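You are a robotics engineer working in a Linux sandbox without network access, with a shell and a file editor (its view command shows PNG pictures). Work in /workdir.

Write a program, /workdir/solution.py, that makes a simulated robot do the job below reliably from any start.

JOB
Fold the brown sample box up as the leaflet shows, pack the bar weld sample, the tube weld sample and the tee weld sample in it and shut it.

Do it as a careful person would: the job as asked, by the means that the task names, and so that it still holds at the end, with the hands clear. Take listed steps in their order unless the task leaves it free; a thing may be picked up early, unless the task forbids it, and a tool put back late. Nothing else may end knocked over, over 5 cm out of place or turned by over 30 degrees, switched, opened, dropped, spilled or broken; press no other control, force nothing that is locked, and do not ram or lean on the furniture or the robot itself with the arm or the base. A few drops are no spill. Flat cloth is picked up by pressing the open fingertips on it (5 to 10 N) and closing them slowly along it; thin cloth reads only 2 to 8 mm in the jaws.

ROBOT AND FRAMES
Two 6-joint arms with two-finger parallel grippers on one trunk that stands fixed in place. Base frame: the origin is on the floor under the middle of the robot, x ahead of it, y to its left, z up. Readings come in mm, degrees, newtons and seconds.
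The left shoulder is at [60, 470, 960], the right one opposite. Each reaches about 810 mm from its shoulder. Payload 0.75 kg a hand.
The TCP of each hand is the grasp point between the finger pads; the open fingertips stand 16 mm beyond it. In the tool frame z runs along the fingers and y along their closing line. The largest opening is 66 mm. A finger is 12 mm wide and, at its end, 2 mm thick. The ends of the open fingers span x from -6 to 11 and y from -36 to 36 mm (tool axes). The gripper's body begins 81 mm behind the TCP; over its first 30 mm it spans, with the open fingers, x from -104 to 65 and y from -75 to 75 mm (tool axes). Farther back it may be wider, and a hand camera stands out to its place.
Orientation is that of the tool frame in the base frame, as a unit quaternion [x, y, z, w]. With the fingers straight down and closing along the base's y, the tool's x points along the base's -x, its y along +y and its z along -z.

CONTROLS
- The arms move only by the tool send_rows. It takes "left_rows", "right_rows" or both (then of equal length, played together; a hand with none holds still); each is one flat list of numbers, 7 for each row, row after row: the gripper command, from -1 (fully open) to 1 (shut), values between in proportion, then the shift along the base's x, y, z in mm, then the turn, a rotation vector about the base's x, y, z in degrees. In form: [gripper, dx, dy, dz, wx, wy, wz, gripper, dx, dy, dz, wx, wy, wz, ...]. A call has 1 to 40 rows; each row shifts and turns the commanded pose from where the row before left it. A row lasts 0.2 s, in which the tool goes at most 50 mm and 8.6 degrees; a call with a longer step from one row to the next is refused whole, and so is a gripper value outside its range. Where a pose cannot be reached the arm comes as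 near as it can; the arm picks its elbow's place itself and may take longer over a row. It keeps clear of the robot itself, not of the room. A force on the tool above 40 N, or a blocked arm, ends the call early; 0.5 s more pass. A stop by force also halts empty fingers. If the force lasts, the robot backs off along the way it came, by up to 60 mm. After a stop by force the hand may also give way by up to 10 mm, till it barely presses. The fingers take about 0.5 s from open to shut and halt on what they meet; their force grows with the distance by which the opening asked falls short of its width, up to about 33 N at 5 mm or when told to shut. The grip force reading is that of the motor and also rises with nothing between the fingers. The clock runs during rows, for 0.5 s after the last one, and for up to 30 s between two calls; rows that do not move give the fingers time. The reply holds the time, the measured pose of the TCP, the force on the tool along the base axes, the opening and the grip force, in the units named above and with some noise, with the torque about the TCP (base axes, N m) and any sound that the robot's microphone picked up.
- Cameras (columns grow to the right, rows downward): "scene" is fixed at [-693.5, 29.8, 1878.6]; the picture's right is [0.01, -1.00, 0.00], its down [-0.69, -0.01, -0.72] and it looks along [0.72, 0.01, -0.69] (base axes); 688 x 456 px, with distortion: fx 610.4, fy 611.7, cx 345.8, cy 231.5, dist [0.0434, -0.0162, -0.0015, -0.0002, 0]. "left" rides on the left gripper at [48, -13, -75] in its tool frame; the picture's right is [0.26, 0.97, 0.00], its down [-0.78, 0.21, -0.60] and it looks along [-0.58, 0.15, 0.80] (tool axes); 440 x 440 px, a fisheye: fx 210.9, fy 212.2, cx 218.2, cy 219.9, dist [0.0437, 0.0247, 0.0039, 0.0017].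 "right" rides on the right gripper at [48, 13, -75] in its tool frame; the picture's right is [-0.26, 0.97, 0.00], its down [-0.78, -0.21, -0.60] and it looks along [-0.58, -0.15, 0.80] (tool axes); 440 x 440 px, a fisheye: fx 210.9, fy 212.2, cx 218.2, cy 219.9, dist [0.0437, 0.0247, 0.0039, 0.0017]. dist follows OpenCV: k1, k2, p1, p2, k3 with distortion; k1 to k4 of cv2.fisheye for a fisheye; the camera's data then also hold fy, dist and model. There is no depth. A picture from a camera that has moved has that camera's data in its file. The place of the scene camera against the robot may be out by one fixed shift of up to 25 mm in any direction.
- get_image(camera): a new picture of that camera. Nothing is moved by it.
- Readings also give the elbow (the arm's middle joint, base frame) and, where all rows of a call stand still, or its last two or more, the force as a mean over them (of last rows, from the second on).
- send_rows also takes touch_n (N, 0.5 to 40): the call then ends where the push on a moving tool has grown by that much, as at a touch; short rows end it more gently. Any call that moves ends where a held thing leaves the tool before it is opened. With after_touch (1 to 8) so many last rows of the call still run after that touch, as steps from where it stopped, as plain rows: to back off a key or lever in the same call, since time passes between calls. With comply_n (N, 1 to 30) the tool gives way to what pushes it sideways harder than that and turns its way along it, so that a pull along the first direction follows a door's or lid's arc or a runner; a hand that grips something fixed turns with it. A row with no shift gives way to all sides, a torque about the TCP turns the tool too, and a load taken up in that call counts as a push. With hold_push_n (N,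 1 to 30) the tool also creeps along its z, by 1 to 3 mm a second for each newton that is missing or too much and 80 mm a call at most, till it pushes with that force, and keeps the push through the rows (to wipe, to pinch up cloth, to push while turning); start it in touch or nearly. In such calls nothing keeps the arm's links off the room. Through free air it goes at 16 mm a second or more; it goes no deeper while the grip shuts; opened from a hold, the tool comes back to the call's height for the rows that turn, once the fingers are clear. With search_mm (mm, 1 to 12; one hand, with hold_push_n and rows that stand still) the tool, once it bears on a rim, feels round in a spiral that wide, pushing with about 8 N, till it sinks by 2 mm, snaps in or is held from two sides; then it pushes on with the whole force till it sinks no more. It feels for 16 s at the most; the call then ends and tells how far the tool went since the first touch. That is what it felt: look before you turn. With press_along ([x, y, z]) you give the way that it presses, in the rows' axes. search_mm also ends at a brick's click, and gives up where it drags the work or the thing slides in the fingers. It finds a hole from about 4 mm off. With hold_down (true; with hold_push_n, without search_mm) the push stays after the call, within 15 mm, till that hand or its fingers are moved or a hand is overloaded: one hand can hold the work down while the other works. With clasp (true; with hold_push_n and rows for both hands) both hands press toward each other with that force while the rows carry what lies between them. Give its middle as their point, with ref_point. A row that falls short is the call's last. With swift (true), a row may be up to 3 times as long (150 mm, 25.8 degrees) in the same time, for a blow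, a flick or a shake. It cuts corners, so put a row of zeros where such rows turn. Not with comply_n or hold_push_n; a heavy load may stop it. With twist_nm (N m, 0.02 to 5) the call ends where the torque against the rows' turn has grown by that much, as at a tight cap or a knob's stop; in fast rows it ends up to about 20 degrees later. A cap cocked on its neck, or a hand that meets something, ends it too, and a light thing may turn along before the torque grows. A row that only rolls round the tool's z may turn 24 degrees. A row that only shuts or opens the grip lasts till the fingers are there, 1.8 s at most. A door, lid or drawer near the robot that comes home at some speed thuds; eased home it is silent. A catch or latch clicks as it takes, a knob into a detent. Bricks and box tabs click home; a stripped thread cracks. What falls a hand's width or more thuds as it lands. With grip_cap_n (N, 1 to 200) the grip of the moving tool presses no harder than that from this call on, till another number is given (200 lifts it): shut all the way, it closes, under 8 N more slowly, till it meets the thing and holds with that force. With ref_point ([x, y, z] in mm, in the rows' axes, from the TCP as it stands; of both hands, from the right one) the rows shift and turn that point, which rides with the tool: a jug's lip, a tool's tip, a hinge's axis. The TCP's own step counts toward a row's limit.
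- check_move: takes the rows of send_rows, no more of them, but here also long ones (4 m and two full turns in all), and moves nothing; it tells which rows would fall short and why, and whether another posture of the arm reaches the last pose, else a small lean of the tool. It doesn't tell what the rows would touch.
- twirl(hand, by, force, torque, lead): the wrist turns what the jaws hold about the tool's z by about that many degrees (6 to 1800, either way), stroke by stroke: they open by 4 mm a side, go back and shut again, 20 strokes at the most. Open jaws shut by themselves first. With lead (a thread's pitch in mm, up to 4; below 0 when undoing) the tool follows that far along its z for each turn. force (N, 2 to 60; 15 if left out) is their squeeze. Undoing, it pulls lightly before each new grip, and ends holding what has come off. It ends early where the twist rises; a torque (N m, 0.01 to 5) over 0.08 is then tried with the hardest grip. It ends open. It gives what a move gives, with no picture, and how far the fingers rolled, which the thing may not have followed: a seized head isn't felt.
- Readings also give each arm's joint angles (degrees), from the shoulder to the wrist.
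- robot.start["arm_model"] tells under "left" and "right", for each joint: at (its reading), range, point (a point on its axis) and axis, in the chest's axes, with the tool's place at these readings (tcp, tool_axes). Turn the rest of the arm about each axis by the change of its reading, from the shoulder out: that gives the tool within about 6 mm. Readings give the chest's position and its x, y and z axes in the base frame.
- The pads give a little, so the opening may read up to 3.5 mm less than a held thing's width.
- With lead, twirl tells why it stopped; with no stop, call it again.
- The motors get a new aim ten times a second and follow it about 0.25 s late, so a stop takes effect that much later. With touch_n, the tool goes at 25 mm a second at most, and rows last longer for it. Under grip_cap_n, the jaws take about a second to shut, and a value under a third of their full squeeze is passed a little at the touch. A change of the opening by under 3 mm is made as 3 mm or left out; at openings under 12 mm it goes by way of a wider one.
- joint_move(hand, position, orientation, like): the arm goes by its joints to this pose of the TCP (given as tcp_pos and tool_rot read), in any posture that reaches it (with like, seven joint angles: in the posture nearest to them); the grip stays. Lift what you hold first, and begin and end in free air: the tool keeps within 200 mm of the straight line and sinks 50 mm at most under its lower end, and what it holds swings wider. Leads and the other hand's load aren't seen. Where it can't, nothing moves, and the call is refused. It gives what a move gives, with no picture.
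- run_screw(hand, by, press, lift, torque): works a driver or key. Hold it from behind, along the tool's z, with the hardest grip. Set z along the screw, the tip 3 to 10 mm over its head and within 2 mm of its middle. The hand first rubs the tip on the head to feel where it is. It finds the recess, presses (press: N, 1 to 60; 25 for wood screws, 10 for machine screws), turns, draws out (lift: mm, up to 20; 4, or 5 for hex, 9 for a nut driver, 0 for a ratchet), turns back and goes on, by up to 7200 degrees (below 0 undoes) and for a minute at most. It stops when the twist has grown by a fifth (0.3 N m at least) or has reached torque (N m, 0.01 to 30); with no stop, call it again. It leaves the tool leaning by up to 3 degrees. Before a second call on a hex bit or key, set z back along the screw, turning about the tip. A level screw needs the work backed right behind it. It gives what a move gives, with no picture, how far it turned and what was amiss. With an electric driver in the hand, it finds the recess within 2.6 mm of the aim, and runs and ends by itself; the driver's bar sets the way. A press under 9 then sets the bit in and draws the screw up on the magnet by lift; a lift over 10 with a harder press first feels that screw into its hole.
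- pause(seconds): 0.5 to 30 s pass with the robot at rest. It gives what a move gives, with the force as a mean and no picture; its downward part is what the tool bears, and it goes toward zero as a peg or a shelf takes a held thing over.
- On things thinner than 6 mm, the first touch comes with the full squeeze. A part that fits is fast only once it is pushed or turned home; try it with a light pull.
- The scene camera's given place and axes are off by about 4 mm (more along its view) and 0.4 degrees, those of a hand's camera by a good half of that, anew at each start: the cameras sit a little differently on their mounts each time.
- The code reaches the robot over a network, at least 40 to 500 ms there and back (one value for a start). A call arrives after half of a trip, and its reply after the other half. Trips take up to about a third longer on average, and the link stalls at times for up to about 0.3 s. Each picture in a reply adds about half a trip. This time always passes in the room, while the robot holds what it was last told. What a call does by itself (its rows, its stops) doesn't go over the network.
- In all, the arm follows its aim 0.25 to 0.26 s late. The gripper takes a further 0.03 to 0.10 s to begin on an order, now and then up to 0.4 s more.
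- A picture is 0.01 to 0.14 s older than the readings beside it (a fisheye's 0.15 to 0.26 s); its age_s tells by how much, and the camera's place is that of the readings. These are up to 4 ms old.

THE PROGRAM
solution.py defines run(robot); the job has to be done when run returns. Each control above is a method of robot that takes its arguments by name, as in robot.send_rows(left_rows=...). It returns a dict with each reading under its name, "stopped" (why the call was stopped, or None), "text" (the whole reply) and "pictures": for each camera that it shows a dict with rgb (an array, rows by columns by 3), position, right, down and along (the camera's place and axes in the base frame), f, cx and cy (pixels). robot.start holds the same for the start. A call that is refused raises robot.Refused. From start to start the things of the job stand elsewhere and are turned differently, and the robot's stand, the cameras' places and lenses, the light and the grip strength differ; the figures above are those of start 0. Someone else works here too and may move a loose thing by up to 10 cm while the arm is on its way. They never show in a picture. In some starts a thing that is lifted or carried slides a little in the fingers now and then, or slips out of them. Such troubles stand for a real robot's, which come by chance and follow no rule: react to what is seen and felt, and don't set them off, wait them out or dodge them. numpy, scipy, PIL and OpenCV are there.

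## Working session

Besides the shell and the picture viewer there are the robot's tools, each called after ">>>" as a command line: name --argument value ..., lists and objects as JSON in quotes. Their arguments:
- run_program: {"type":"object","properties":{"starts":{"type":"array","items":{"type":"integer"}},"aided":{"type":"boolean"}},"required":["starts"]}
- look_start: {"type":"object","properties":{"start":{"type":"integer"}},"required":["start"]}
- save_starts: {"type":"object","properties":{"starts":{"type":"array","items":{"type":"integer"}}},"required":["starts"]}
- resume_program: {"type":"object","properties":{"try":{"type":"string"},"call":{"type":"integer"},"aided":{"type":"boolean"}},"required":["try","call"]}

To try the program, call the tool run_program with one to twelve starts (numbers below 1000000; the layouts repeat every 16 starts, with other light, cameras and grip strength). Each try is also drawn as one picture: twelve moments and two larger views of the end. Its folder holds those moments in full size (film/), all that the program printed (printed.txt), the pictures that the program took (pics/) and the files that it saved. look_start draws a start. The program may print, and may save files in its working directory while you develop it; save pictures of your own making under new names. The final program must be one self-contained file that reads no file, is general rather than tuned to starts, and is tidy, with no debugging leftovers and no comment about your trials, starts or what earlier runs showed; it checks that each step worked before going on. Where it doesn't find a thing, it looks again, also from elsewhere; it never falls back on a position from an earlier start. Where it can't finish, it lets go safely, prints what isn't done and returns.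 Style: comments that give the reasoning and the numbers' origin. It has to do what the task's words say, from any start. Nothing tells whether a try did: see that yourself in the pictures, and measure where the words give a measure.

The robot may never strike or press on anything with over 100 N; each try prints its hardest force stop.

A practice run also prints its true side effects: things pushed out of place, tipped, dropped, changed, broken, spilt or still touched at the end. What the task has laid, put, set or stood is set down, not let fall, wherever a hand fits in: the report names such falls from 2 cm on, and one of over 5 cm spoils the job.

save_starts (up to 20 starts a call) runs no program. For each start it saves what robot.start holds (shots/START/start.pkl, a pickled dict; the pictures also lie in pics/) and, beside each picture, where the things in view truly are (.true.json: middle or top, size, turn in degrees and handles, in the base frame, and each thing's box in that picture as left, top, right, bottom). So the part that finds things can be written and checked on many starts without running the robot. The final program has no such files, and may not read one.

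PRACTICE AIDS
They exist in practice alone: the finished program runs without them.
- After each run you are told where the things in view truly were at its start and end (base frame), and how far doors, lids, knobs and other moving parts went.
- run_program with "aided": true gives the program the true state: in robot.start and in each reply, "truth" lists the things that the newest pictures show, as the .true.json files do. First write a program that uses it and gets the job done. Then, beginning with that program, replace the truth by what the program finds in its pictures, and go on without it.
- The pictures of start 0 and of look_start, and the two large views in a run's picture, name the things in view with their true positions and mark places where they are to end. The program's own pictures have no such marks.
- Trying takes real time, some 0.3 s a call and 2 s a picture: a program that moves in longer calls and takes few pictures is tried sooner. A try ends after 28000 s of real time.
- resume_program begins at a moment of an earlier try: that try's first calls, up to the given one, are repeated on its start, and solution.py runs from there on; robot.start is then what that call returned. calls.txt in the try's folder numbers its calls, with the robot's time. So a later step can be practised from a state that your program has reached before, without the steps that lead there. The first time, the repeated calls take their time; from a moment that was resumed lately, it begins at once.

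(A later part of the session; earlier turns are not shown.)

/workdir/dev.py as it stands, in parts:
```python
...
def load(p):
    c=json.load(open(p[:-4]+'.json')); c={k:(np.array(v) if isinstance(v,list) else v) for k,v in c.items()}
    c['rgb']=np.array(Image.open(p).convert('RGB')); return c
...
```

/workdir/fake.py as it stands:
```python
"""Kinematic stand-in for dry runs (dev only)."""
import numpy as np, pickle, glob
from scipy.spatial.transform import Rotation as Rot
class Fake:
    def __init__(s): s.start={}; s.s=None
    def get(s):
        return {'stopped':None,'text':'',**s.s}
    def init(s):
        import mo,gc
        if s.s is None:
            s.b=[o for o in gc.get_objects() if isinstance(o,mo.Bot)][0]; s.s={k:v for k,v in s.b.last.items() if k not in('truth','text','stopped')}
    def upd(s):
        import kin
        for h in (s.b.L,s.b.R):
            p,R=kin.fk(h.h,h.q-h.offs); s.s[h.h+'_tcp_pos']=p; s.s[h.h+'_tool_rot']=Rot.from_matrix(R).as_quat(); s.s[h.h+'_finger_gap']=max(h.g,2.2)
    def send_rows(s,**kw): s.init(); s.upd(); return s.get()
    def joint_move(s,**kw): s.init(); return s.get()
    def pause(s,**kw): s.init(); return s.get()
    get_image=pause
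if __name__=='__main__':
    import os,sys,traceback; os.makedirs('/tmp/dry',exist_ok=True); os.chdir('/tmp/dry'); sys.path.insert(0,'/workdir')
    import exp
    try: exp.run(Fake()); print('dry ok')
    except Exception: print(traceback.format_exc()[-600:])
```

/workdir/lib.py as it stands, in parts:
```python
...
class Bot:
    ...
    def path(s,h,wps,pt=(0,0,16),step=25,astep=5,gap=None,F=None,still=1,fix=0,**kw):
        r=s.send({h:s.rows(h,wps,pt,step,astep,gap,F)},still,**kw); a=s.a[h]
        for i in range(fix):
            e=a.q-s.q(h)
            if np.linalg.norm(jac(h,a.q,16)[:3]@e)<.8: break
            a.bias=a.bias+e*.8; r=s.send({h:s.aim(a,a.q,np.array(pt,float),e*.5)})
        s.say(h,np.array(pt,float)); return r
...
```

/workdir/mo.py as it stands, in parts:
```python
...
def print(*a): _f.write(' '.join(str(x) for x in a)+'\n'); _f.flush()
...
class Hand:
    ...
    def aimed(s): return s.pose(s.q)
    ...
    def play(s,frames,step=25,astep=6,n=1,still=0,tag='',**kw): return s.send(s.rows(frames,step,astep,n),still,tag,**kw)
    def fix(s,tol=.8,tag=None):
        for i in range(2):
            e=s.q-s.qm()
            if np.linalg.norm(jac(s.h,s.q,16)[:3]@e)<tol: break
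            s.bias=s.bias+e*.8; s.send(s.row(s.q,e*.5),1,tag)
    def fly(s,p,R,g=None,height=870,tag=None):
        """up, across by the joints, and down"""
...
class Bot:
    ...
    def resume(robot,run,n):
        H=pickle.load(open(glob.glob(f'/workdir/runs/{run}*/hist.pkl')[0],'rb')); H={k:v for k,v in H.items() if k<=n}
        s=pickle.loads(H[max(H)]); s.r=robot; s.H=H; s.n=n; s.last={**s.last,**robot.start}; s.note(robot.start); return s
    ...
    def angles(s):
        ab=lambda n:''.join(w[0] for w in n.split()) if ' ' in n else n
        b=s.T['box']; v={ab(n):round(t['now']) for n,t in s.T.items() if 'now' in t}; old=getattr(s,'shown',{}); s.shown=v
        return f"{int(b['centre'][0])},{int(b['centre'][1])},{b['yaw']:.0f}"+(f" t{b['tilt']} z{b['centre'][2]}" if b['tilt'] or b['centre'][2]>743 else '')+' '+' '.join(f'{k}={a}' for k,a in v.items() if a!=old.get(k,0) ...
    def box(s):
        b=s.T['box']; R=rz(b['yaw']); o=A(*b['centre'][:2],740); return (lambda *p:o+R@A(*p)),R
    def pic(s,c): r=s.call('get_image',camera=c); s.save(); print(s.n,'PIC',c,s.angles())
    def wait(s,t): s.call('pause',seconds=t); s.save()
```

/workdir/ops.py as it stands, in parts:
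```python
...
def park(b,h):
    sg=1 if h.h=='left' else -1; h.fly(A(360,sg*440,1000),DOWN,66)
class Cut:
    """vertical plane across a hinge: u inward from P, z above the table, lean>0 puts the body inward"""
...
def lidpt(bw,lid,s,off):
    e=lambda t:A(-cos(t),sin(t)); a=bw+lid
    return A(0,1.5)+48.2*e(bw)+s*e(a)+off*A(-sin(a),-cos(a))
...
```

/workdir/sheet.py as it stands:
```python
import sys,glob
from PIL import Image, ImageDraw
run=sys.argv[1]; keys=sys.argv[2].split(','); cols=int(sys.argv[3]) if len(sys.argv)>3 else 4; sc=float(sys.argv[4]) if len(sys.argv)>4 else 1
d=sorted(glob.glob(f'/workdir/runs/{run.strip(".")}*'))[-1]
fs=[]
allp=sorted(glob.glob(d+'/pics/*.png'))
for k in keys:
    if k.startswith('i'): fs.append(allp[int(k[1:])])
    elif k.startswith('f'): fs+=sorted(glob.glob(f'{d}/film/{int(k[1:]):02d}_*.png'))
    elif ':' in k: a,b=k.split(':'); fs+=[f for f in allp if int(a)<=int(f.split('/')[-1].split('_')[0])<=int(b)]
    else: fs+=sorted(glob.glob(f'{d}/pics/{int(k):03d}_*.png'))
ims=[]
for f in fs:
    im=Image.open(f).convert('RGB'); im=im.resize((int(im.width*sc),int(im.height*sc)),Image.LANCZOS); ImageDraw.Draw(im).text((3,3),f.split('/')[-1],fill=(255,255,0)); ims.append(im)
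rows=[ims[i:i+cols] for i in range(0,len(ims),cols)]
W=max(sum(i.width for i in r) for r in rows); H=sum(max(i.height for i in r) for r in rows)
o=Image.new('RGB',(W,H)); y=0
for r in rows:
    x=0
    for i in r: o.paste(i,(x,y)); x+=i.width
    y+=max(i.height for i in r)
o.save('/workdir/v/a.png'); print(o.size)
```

View /workdir/v/a.png

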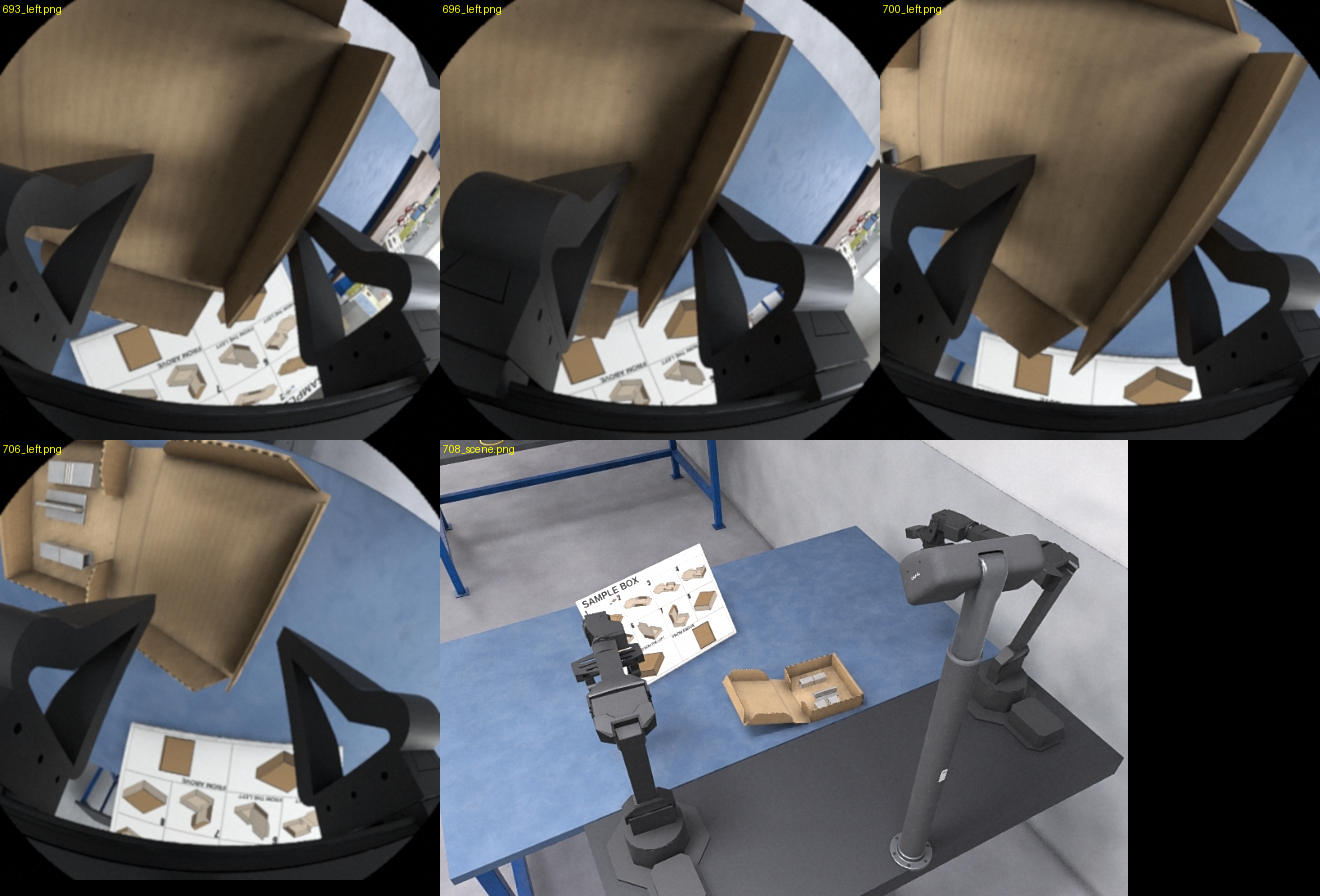

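```bash
cd /workdir
cat >> ops.py <<'E'
def shut(b,h,r,x=45):
    B,R=b.box(); k=Cut(r,B(-55,-81.5,0),-R@Y,[(-30,50,-60),(25,60,-60)]); kat=lambda u,z,F=(0,0):k.at(u,z,-60,0,-1,None,F)
    r.fly(*kat(14,64)[:3]); r.fix(1.5); r.firm=True; r.play([kat(14,51,(0,-15))],n=4,tag='hold'); r.firm=False
    B,R=b.box(); t=b.T['back wall']['now']; c=Cut(h,B(x,81.5,0),R@Y,[(-140,90,-35),(0,175,0),(125,52,25)])
    def at(a,l,g=66,off=1.5,F=(0,0),s=125): return c.at(*lidpt(min(a,90),max(0,a-90),s,off+max(0,(152-s)*sin(90+l-a))),l,g,-1,F=F)
    p,Rt,g,_=at(t,-35,off=12); h.fly(p-Rt[:,2]*70,Rt,66,height=980); h.play([(p,Rt)],15,tag=None); h.fix()
    lean=lambda a:np.interp(a,[38,75,100,135],[-35,-15,0,25])
    for a0,a1 in ((t,90),(90,115),(115,142)): h.play([at(a,lean(a)) for a in np.linspace(a0,a1,9)[1:]],tag=f'lid {a1}')
    r.play([kat(14,56),kat(-30,75)],tag='off'); park(b,r); h.play([at(152,25)],5,tag='152')
    b.pic(h.h); h.play([at(156,25,38)],n=4,tag='guide'); h.play([at(162,25,33),at(168,25,30)],3,tag='enter'); b.pic(h.h)
    h.play([at(170,12,40),at(172,0,60)],4,tag='free'); h.play([at(180,-10,66,F=(0,-8))],3,still=3,tag='press'); h.play([at(180,-10,66,F=(0,-16))],n=2,still=5,tag='press'); b.pic(h.h); b.wait(5)
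    print('held',b.angles()); p,Rt=h.aimed(); h.play([(p+Z*80,Rt)],10,tag='up'); b.wait(10); b.pic('scene'); b.wait(20); b.pic(h.h)
E
cat > exp.py <<'E'
from ops import *
def run(robot):
    b=Bot.resume(robot,'046',606); h=b.L; r=b.R
    shut(b,h,r); park(b,h); b.pic('scene')
E
python3 fake.py
```

```text
dry ok
```

>>> resume_program --try "046_start1" --call 606 --aided true

```text
start 1: the program ran to its end; ended at 1118 s after 30 calls; force stops 0; side effects: none; picture: runs/047_start1/film.png
truly, at the start (base frame, mm): brown sample box middle [388.0, 59.0, 741.0], turned 1.0 degrees; bar weld sample middle [589.0, -182.0, 748.0], turned -49.0 degrees; brown sample box inside top [388.0, 60.0, 743.0], turned 1.0 degrees; tube weld sample middle [497.0, -300.0, 750.0], turned -108.0 degrees; tee weld sample middle [334.0, -276.0, 750.0], turned -48.0 degrees; brown sample box left side middle [272.0, 57.0, 741.0], turned to 0.0 degrees (shut 90.0, open 0.0); brown sample box left front ear middle [274.0, -51.0, 741.0], turned to -0.0 degrees (shut 90.0, open 0.0); brown sample box front wall middle [390.0, -47.0, 741.0], turned to -0.0 degrees (shut 90.0, open 0.0); brown sample box wall top middle [390.0, -75.0, 741.0], turned to -0.0 degrees (shut 90.0, open 0.0); brown sample box inner wall middle [390.0, -101.0, 741.0], turned to 0.0 degrees (shut 90.0, open 0.0); brown sample box left back ear middle [271.0, 162.0, 741.0], turned to 0.0 degrees (shut 90.0, open 0.0); brown sample box back wall middle [386.0, 164.0, 741.0], turned to -0.0 degrees (shut 90.0, open 0.0); brown sample box right side middle [504.0, 60.0, 741.0], turned to 0.0 degrees (shut 90.0, open 0.0); brown sample box right front ear middle [505.0, -47.0, 741.0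], turned to -0.0 degrees (shut 90.0, open 0.0); brown sample box left lid wing middle [279.0, 266.0, 741.0], turned to 0.0 degrees (shut 90.0, open 0.0); brown sample box right back ear middle [502.0, 166.0, 741.0], turned to 0.0 degrees (shut 90.0, open 0.0)
truly, at the end (base frame, mm): brown sample box middle [384.0, 199.0, 741.0], turned 0.0 degrees; brown sample box inside top [384.0, 200.0, 743.0], turned 0.0 degrees; brown sample box back wall middle [385.0, 281.0, 766.0], turned to 87.3 degrees (shut 90.0, open 0.0); brown sample box left back ear middle [320.0, 277.0, 766.0], turned to 89.4 degrees (shut 90.0, open 0.0); brown sample box lid middle [384.0, 206.0, 790.0], turned to 92.3 degrees (shut 90.0, open 0.0); brown sample box left lid wing middle [297.0, 203.0, 772.0], turned to 89.0 degrees (shut 90.0, open 0.0); brown sample box left side middle [293.0, 199.0, 766.0], turned to 89.5 degrees (shut 90.0, open 0.0); brown sample box right side middle [476.0, 198.0, 766.0], turned to 89.5 degrees (shut 90.0, open 0.0); brown sample box wall top middle [384.0, 120.0, 790.0], turned to 84.0 degrees (shut 90.0, open 0.0); brown sample box lid flap middle [384.0, 128.0, 771.0], turned to 87.3 degrees (shut 90.0, open 0.0); brown sample box inner wall middle [384.0, 124.0, 767.0], turned to 95.1 degrees (shut 90.0, open 0.0); brown sample box front wall middle [384.0, 117.0, 766.0], turned to 89.4 degrees (shut 90.0, open 0.0)
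truly, parts that move: brown sample box left side turns from 90 (shut) to 0 (open) degrees: 0 at the start, 0 to 89.5 on the way, 89.5 at the end; brown sample box left front ear turns from 90 (shut) to 0 (open) degrees: -0 at the start, -0 to -0 on the way, -0 at the end; brown sample box front wall turns from 90 (shut) to 0 (open) degrees: -0 at the start, -0 to 90.7 on the way, 89.4 at the end; brown sample box wall top turns from 90 (shut) to 0 (open) degrees: -0 at the start, -0 to 84.7 on the way, 84 at the end; brown sample box inner wall turns from 90 (shut) to 0 (open) degrees: 0 at the start, 0 to 95.1 on the way, 95.1 at the end; brown sample box left back ear turns from 90 (shut) to 0 (open) degrees: 0 at the start, 0 to 90 on the way, 89.4 at the end; brown sample box back wall turns from 90 (shut) to 0 (open) degrees: -0 at the start, -0 to 90.5 on the way, 87.3 at the end; brown sample box right side turns from 90 (shut) to 0 (open) degrees: 0 at the start, 0 to 89.5 on the way, 89.5 at the end
```

```bash
cd /workdir; ./o | cut -c1-150; python3 sheet.py 047 i-6,i-5,i-4,i-2,i-1 3 1
```

```text
610 r hold err [-0.7 -1.3 -0.7] 1d F [-6 -10 25] gap 0.0 | 385,197,0 fw=91 rfe=91
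615 l lid 90 err [-0.1 0.6 0.8] 0d F [-9 6 -2] gap 66.1 | 385,197,0 wt=85 lbe=89 rbe=89 lid=6
616 l lid 115 err [1.0 3.8 2.5] 1d F [-9 9 -1] gap 66.1 | 385,197,0 lbe=90 lid=22
617 l lid 142 err [1.4 1.2 1.5] 1d F [-11 14 1] gap 66.1 | 385,197,0 lid=51 rlw=86
618 r off err [4.1 1.3 -1.9] 0d F [7 10 -7] gap 0.0 | 385,197,0 fw=89 wt=84 rfe=90 rbe=90
620 l 152 err [0.8 2.0 1.8] 1d F [-11 13 1] gap 66.1 | 385,197,0 bw=90 lid=61 rlw=87
621 PIC left 385,197,0 
622 l guide err [0.3 -2.4 3.2] 1d F [14 -16 -2] gap 38.1 | 386,197,0 lid=66 lf=92
623 l enter err [0.7 -2.5 1.1] 1d F [-11 12 3] gap 31.1 | 385,197,0 lid=78 lf=96
624 PIC left 385,197,0 
625 l free err [2.8 1.4 1.9] 1d F [10 -11 -3] gap 60.2 | 385,198,0 lid=81
626 l press err [-0.5 3.6 -4.8] 1d F [9 -9 0] gap 65.8 | 385,198,0 lid=92 rlw=88 lf=88
627 l press err [-0.4 4.3 -4.8] 1d F [4 -4 4] gap 65.5 | 385,198,0 lid=93
628 PIC left 385,198,0 
held 385,198,0 ls=90 rs=90 lf=87
630 l up err [2.6 2.6 0.6] 1d F [0 0 -6] gap 66.1 | 384,199,0 bw=87 rbe=89 lid=92
632 PIC scene 384,199,0 
634 PIC left 384,199,0 lbe=89
636 PIC scene 384,199,0 
(1320, 896)
```

View /workdir/v/a.png

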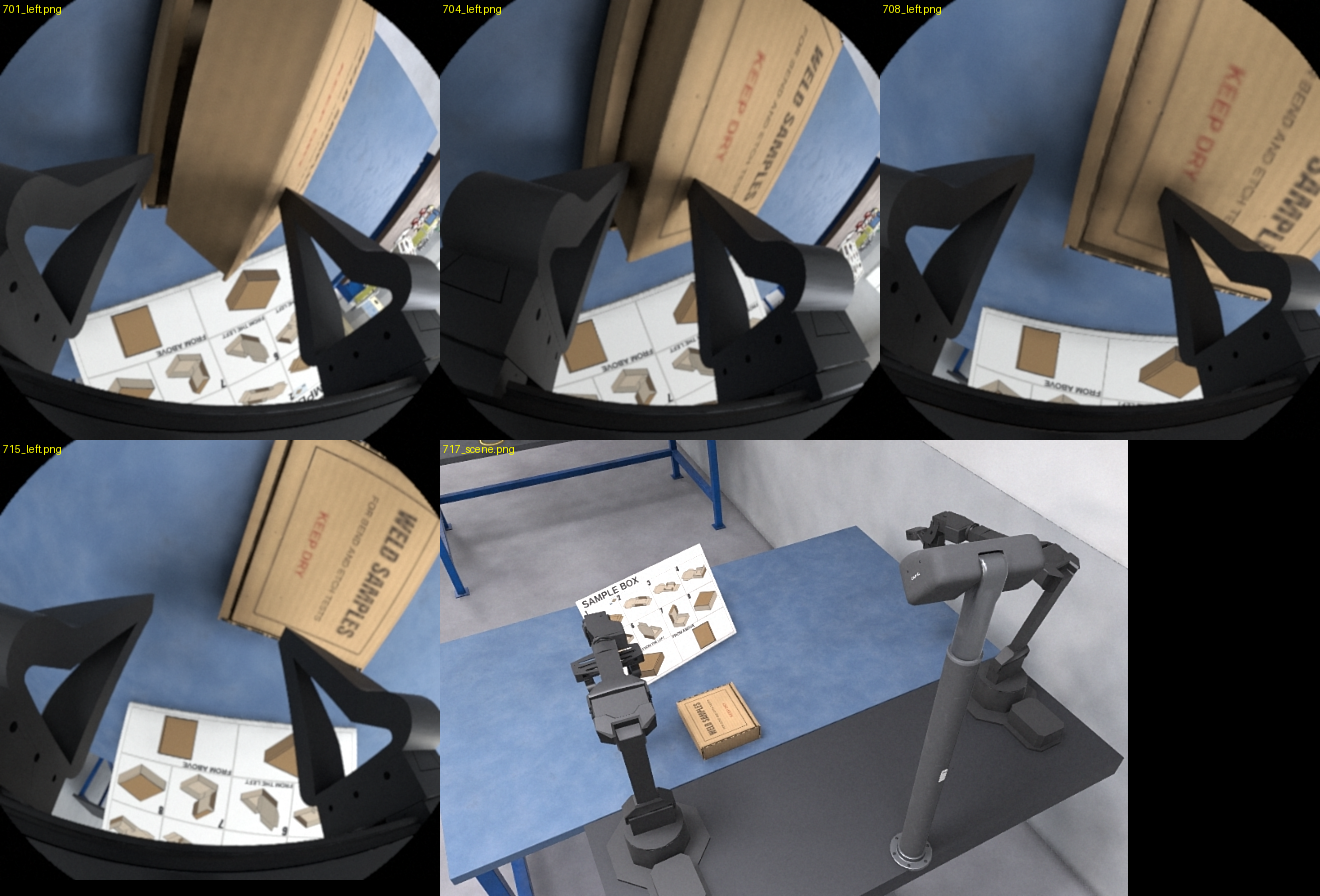

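```bash
cd /workdir
./o 021 | head -8 | cut -c1-120; ./o 036 | cut -c1-140; python3 - <<'E'
import pickle,os; os.chdir('/tmp'); import sys; sys.path.insert(0,'/workdir')
from mo import *
import builtins; P=builtins.print
H=pickle.load(open('/workdir/runs/040_start1/hist.pkl','rb'))
for n in (296,300,302,304,305,306,307,320):
    if n not in H: continue
    b=pickle.loads(H[n]); B,R=b.box()
    for h in (b.L,b.R): p,Rt=h.aimed(); P(n,h.h[0],(p-B(0,-81.5,0))@R,'x',(R.T@Rt[:,0]*10).round(),'z',(R.T@Rt[:,2]*10).round(),'g',round(h.g),h.F@R,deg(h.q).round())
for s in range(16):
    st=pickle.load(open(f'/workdir/shots/{s}/start.pkl','rb')); m=st['arm_model']
    if s in(0,5): P({k:v for k,v in m['left'].items() if k!='joints'} if isinstance(m['left'],dict) else m['left']); 
    P(s,st['chest position'],st['left_tcp_pos'],st['right_tcp_pos'],end=' | ')
P(str(m['left'])[:900]); P(st.keys())
E
```

```text
99 l carry err [-0.3 -3.1 -0.5] 0d F [3 -8 -1] gap 2.0 | 399,217,0 
100 l leave err [-0.1 -1.0 -1.1] 0d F [5 -5 -5] gap 14.0 | 399,217,0 
101 PIC scene 399,217,0 
106 l grip err [-1.0 0.4 1.5] 0d F [4 -2 0] gap 1.7 | 396,218,0 rlw=1
107 l roll err [-8.5 -0.2 -1.8] 2d F [-5 6 27] gap 2.5 | 390,217,0 rs=136 rfe=-1
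108 l push err [-4.3 -0.0 -1.8] 1d F [-2 4 16] gap 17.9 | 383,218,-1 ls=76 rs=141 rfe=-8 rbe=-8
held 383,218,-1 rs=144 rfe=-17 rbe=-17
110 l back err [-2.4 1.8 2.1] 0d F [0 0 -6] gap 16.0 | 373,220,-2 rs=83 rfe=-4 rbe=-4
292 l hold err [-1.3 2.5 0.5] 0d F [-2 4 30] gap 0.0 | 376,247,9 
[54.8 63.0 62.0 92.4 39.2 -25.5]
297 r push err [1.1 -2.6 -0.1] 0d F [-11 -14 6] gap 65.8 | 376,247,9 lfe=88 fw=82 wt=3 iw=80 rfe=88
298 r over err [0.4 0.2 1.9] 0d F [1 -1 5] gap 29.4 | 376,247,9 lfe=90 fw=89 iw=89 rfe=90
299 r press err [0.5 -2.0 -3.2] 1d F [1 3 16] gap 31.1 | 376,247,9 lfe=89 fw=88 wt=7 iw=109 rfe=89
300 l unload err [-0.8 3.1 -1.9] 0d F [5 -3 -7] gap 0.0 | 376,247,9 iw=110 rs=83
305 l down err [2.0 0.7 2.3] 0d F [-6 7 8] gap 0.0 | 377,246,9 t1 z743.0 ls=84 lfe=90 fw=90 wt=10 iw=122 bw=-1 rs=84 rfe=90
306 l in err [4.2 -1.9 5.8] 1d F [-5 10 9] gap 0.0 | 385,239,4 t1 z743.0 ls=86 wt=22 rs=86
307 l in2 err [4.7 -2.3 6.4] 1d F [-4 8 7] gap 0.0 | 388,237,2 t3 z745.0 wt=28 iw=125
308 PIC left 388,237,2 t3 z745.0 
309 r F20 err [1.6 -4.1 -4.8] 1d F [-5 -11 26] gap 32.8 | 389,237,2 t3 z746.0 ls=87 wt=29 rs=87
310 r F26 err [1.6 -3.8 -5.4] 1d F [-2 -5 29] gap 33.6 | 389,237,2 t3 z745.0 wt=32
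311 PIC left 389,237,2 t3 z745.0 
312 PIC scene 389,237,2 t3 z745.0 
296 l [20.  96.5  3. ] x [-10.   0.   0.] z [-0. -4. -9.] g 0 [  0.   0. -18.] [-20.  27. 122. -51.  27.  17.]
296 r [-50.  -18.4  55.9] x [-10.   0.   0.] z [ 0.  9. -4.] g 66 [0. 0. 0.] [ 53.  58.  70.  94.  41. -29.]
300 l [20.  96.5  6. ] x [-10.   0.   0.] z [-0. -4. -9.] g 0 [0. 0. 0.] [-20.  27. 122. -51.  28.  16.]
300 r [-50.    3.1  41.1] x [-10.  -0.  -0.] z [ 0.  9. -4.] g 29 [ -0.   2. -14.] [ 55.  62.  63.  93.  39. -26.]
302 l [62. 13. 62.] x [-10.  -0.  -0.] z [  0.  -0. -10.] g 50 [0. 0. 0.] [-36.  35.  85.   0.  59. -45.]
302 r [-50.    3.1  41.1] x [-10.  -0.  -0.] z [ 0.  9. -4.] g 29 [ -0.   2. -14.] [ 55.  62.  63.  93.  39. -26.]
304 l [62. 13. 62.] x [-10.  -0.  -0.] z [  0.  -0. -10.] g 50 [0. 0. 0.] [-36.  35.  85.   0.  59. -45.]
304 r [-50.    3.1  41.1] x [-10.  -0.  -0.] z [ 0.  9. -4.] g 29 [ -0.   2. -14.] [ 55.  62.  63.  93.  39. -26.]
305 l [60.9 12.9 22.5] x [-10.   0.  -0.] z [  0.   0. -10.] g 31 [0. 0. 0.] [-36.  40.  86.   0.  55. -45.]
305 r [-50.7   5.3  41.1] x [-10.  -0.  -0.] z [ 0.  9. -4.] g 29 [ -0.   2. -14.] [ 55.  62.  63.  93.  39. -26.]
306 l [60.3  7.8 16.5] x [-10.  -0.   0.] z [ -0.  -1. -10.] g 21 [ 0.  0. -6.] [-35.  40.  87.  -3.  51. -43.]
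306 r [-51.7   5.4  41.1] x [-10.  -0.  -0.] z [ 0.  9. -4.] g 29 [ -0.   2. -14.] [ 55.  62.  63.  93.  39. -26.]
307 l [60.8  6.5 14.6] x [-10.  -0.   0.] z [  0.  -1. -10.] g 0 [ 0.  0. -4.] [-35.  39.  89.  -6.  48. -40.]
307 r [-51.2   5.7  41.1] x [-10.  -0.  -0.] z [-0.  9. -4.] g 29 [ -0.   2. -14.] [ 55.  62.  63.  93.  39. -26.]
320 l [59.9  1.4 14.6] x [-10.  -0.   0.] z [ -0.  -1. -10.] g 0 [  0.   0. -10.] [-35.  39.  89.  -6.  48. -40.]
320 r [-49.6  19.9  53. ] x [-10.  -0.  -0.] z [-0.  9. -5.] g 0 [  0.    7.2 -29. ] [56. 63. 55. 77. 37. -8.]
{'at': [40.3, 6.54, 0.0, 81.64, -0.07, 93.14, 40.2], 'range': [[-175.0, 175.0], [-104.0, 70.0], [0.0, 0.0], [2.0, 178.0], [-175.0, 175.0], [-105.0, 126.0], [-175.0, 175.0]], 'point': [[60.0, 470.0, -48.0], [60.0, 470.0, 0.0], [60.0, 470.0, 0.0], [131.2, 409.7, 291.3], [283.6, 280.4, 297.6], [359.9, 215.7, 300.8], [358.1, 217.4, 196.1]], 'axis': [[0.0, 0.0, -1.0], [0.6467, 0.7627, 0.0], [0.0, 0.0, 0.0], [0.6467, 0.7627, 0.0], [-0.7623, 0.6464, -0.0318], [0.6467, 0.7627, 0.0013], [0.0167, -0.0158, 0.9997]], 'slides': [False, False, False, False, False, False, False], 'tcp': [356.6, 218.9, 101.1], 'tool_axes': [[-0.9999, 0.0007, 0.016], [0.0009, 0.9999, 0.0158], [-0.0159, 0.0158, -0.9997]]}
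0 [-0.0, -0.0, 960.2] [356.5, 218.8, 1061.0] [375.2, -647.8, 1008.9] | 1 [0.1, 0.1, 960.2] [288.2, 16.3, 1039.7] [369.8, -275.2, 1022.4] | 2 [0.1, 0.0, 960.0] [342.1, 85.0, 974.7] [361.4, -280.1, 1061.6] | 3 [0.1, -0.0, 960.1] [379.9, 462.5, 1007.9] [285.6, 18.2, 961.3] | 4 [0.2, 0.1, 960.1] [357.5, 216.6, 1052.9] [448.1, -725.1, 931.8] | {'at': [61.52, 24.01, 0.0, 56.31, 0.09, 101.03, 61.12], 'range': [[-175.0, 175.0], [-104.0, 70.0], [0.0, 0.0], [2.0, 178.0], [-175.0, 175.0], [-105.0, 126.0], [-175.0, 175.0]], 'point': [[60.0, 470.0, -48.0], [60.0, 470.0, 0.0], [60.0, 470.0, 0.0], [144.1, 314.9, 249.8], [238.1, 141.6, 283.4], [285.1, 54.9, 300.3], [283.8, 57.0, 195.5]], 'axis': [[0.0, 0.0, -1.0], [0.879, 0.4768, 0.0], [0.0, 0.0, 0.0], [0.879, 0.4768, 0.0], [-0.47, 0.8665, -0.1681], [0.8791, 0.4766, -0.0016], [0.0126, -0.0201, 0.9997]], 'slides': [False, False, False, False, False, False, False], 'tcp': [282.7, 59.0, 100.6], 'tool_axes': [[-0.9999, 0.0063, 0.012], [0.0066, 0.9998, 0.02], [-0.0118, 0.0201, -0.9997]]}
5 [0.0, 0.0, 959.9] [282.6, 59.0, 1060.7] [368.9, -249.4, 1029.1] | 6 [0.2, 0.0, 959.9] [373.5, 188.0, 1021.0] [339.0, -95.9, 988.6] | 7 [0.1, -0.0, 960.1] [342.2, 84.8, 1008.9] [411.7, -260.0, 1005.6] | 8 [0.1, -0.1, 959.7] [347.8, 62.6, 1016.2] [359.5, -333.9, 982.1] | 9 [0.1, 0.1, 960.0] [288.3, 10.1, 1043.7] [293.0, -367.2, 1008.9] | 10 [0.1, -0.1, 960.0] [400.5, 324.8, 1025.1] [381.7, -634.4, 990.5] | 11 [0.1, 0.0, 960.1] [377.3, 178.5, 1001.3] [321.9, -145.0, 1030.0] | 12 [-0.0, 0.0, 960.0] [287.0, 31.6, 1038.1] [420.4, -322.0, 1047.4] | 13 [0.0, -0.0, 960.1] [287.6, 5.8, 941.7] [392.7, -423.5, 1003.9] | 14 [-0.2, -0.2, 959.9] [349.7, 231.0, 1067.2] [343.3, -79.2, 1010.3] | 15 [-0.1, -0.2, 959.8] [352.1, 21.1, 1010.5] [428.4, -376.5, 1073.4] | {'at': [56.94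, 43.4, 0.0, 32.49, 0.03, 105.51, 56.55], 'range': [[-175.0, 175.0], [-104.0, 70.0], [0.0, 0.0], [2.0, 178.0], [-175.0, 175.0], [-105.0, 126.0], [-175.0, 175.0]], 'point': [[60.0, 470.0, -48.1], [60.0, 470.0, 0.0], [60.0, 470.0, 0.0], [196.0, 261.0, 177.1], [301.9, 98.4, 225.8], [354.8, 17.1, 250.2], [353.3, 19.3, 145.5]], 'axis': [[0.0, 0.0, -1.0], [0.8381, 0.5455, 0.0], [0.0, 0.0, 0.0], [0.8381, 0.5455, 0.0], [-0.529, 0.8128, -0.2438], [0.8382, 0.5454, -0.0005], [0.0137, -0.0201, 0.9997]], 'slides': [False, False, False, False, False, False, False], 'tcp': [352.1, 21.2, 50.5], 'tool_axes': [[-0.9999, 0.006, 0.013], [0.0063, 0.9998, 0.02], [-0.0129, 0.0201, -0.9997]]}
dict_keys(['stopped', 'text', 'time', 'left_tcp_pos', 'left_tool_rot', 'left_wrist_force', 'left_torque', 'left_finger_gap', 'left_finger_force', 'left_joint angles', 'left_elbow', 'right_tcp_pos', 'right_tool_rot', 'right_wrist_force', 'right_torque', 'right_finger_gap', 'right_finger_force', 'right_joint angles', 'right_elbow', 'chest position', 'chest axes', 'pictures', 'arm_model'])
```

```bash
cd /workdir; ls; wc -l *.py
```

```text
__pycache__
an1.py
an2.py
an3.py
an4.py
dev.py
exp.py
fake.py
kin.py
lib.py
maps.py
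mo.py
o
ops.py
pics
runs
sheet.py
shots
solution.py
start0
v
   10 an1.py
   30 an2.py
   43 an3.py
   31 an4.py
   21 dev.py
    4 exp.py
   24 fake.py
   31 kin.py
   93 lib.py
   19 maps.py
  111 mo.py
  260 ops.py
   22 sheet.py
    6 solution.py
  705 total
```

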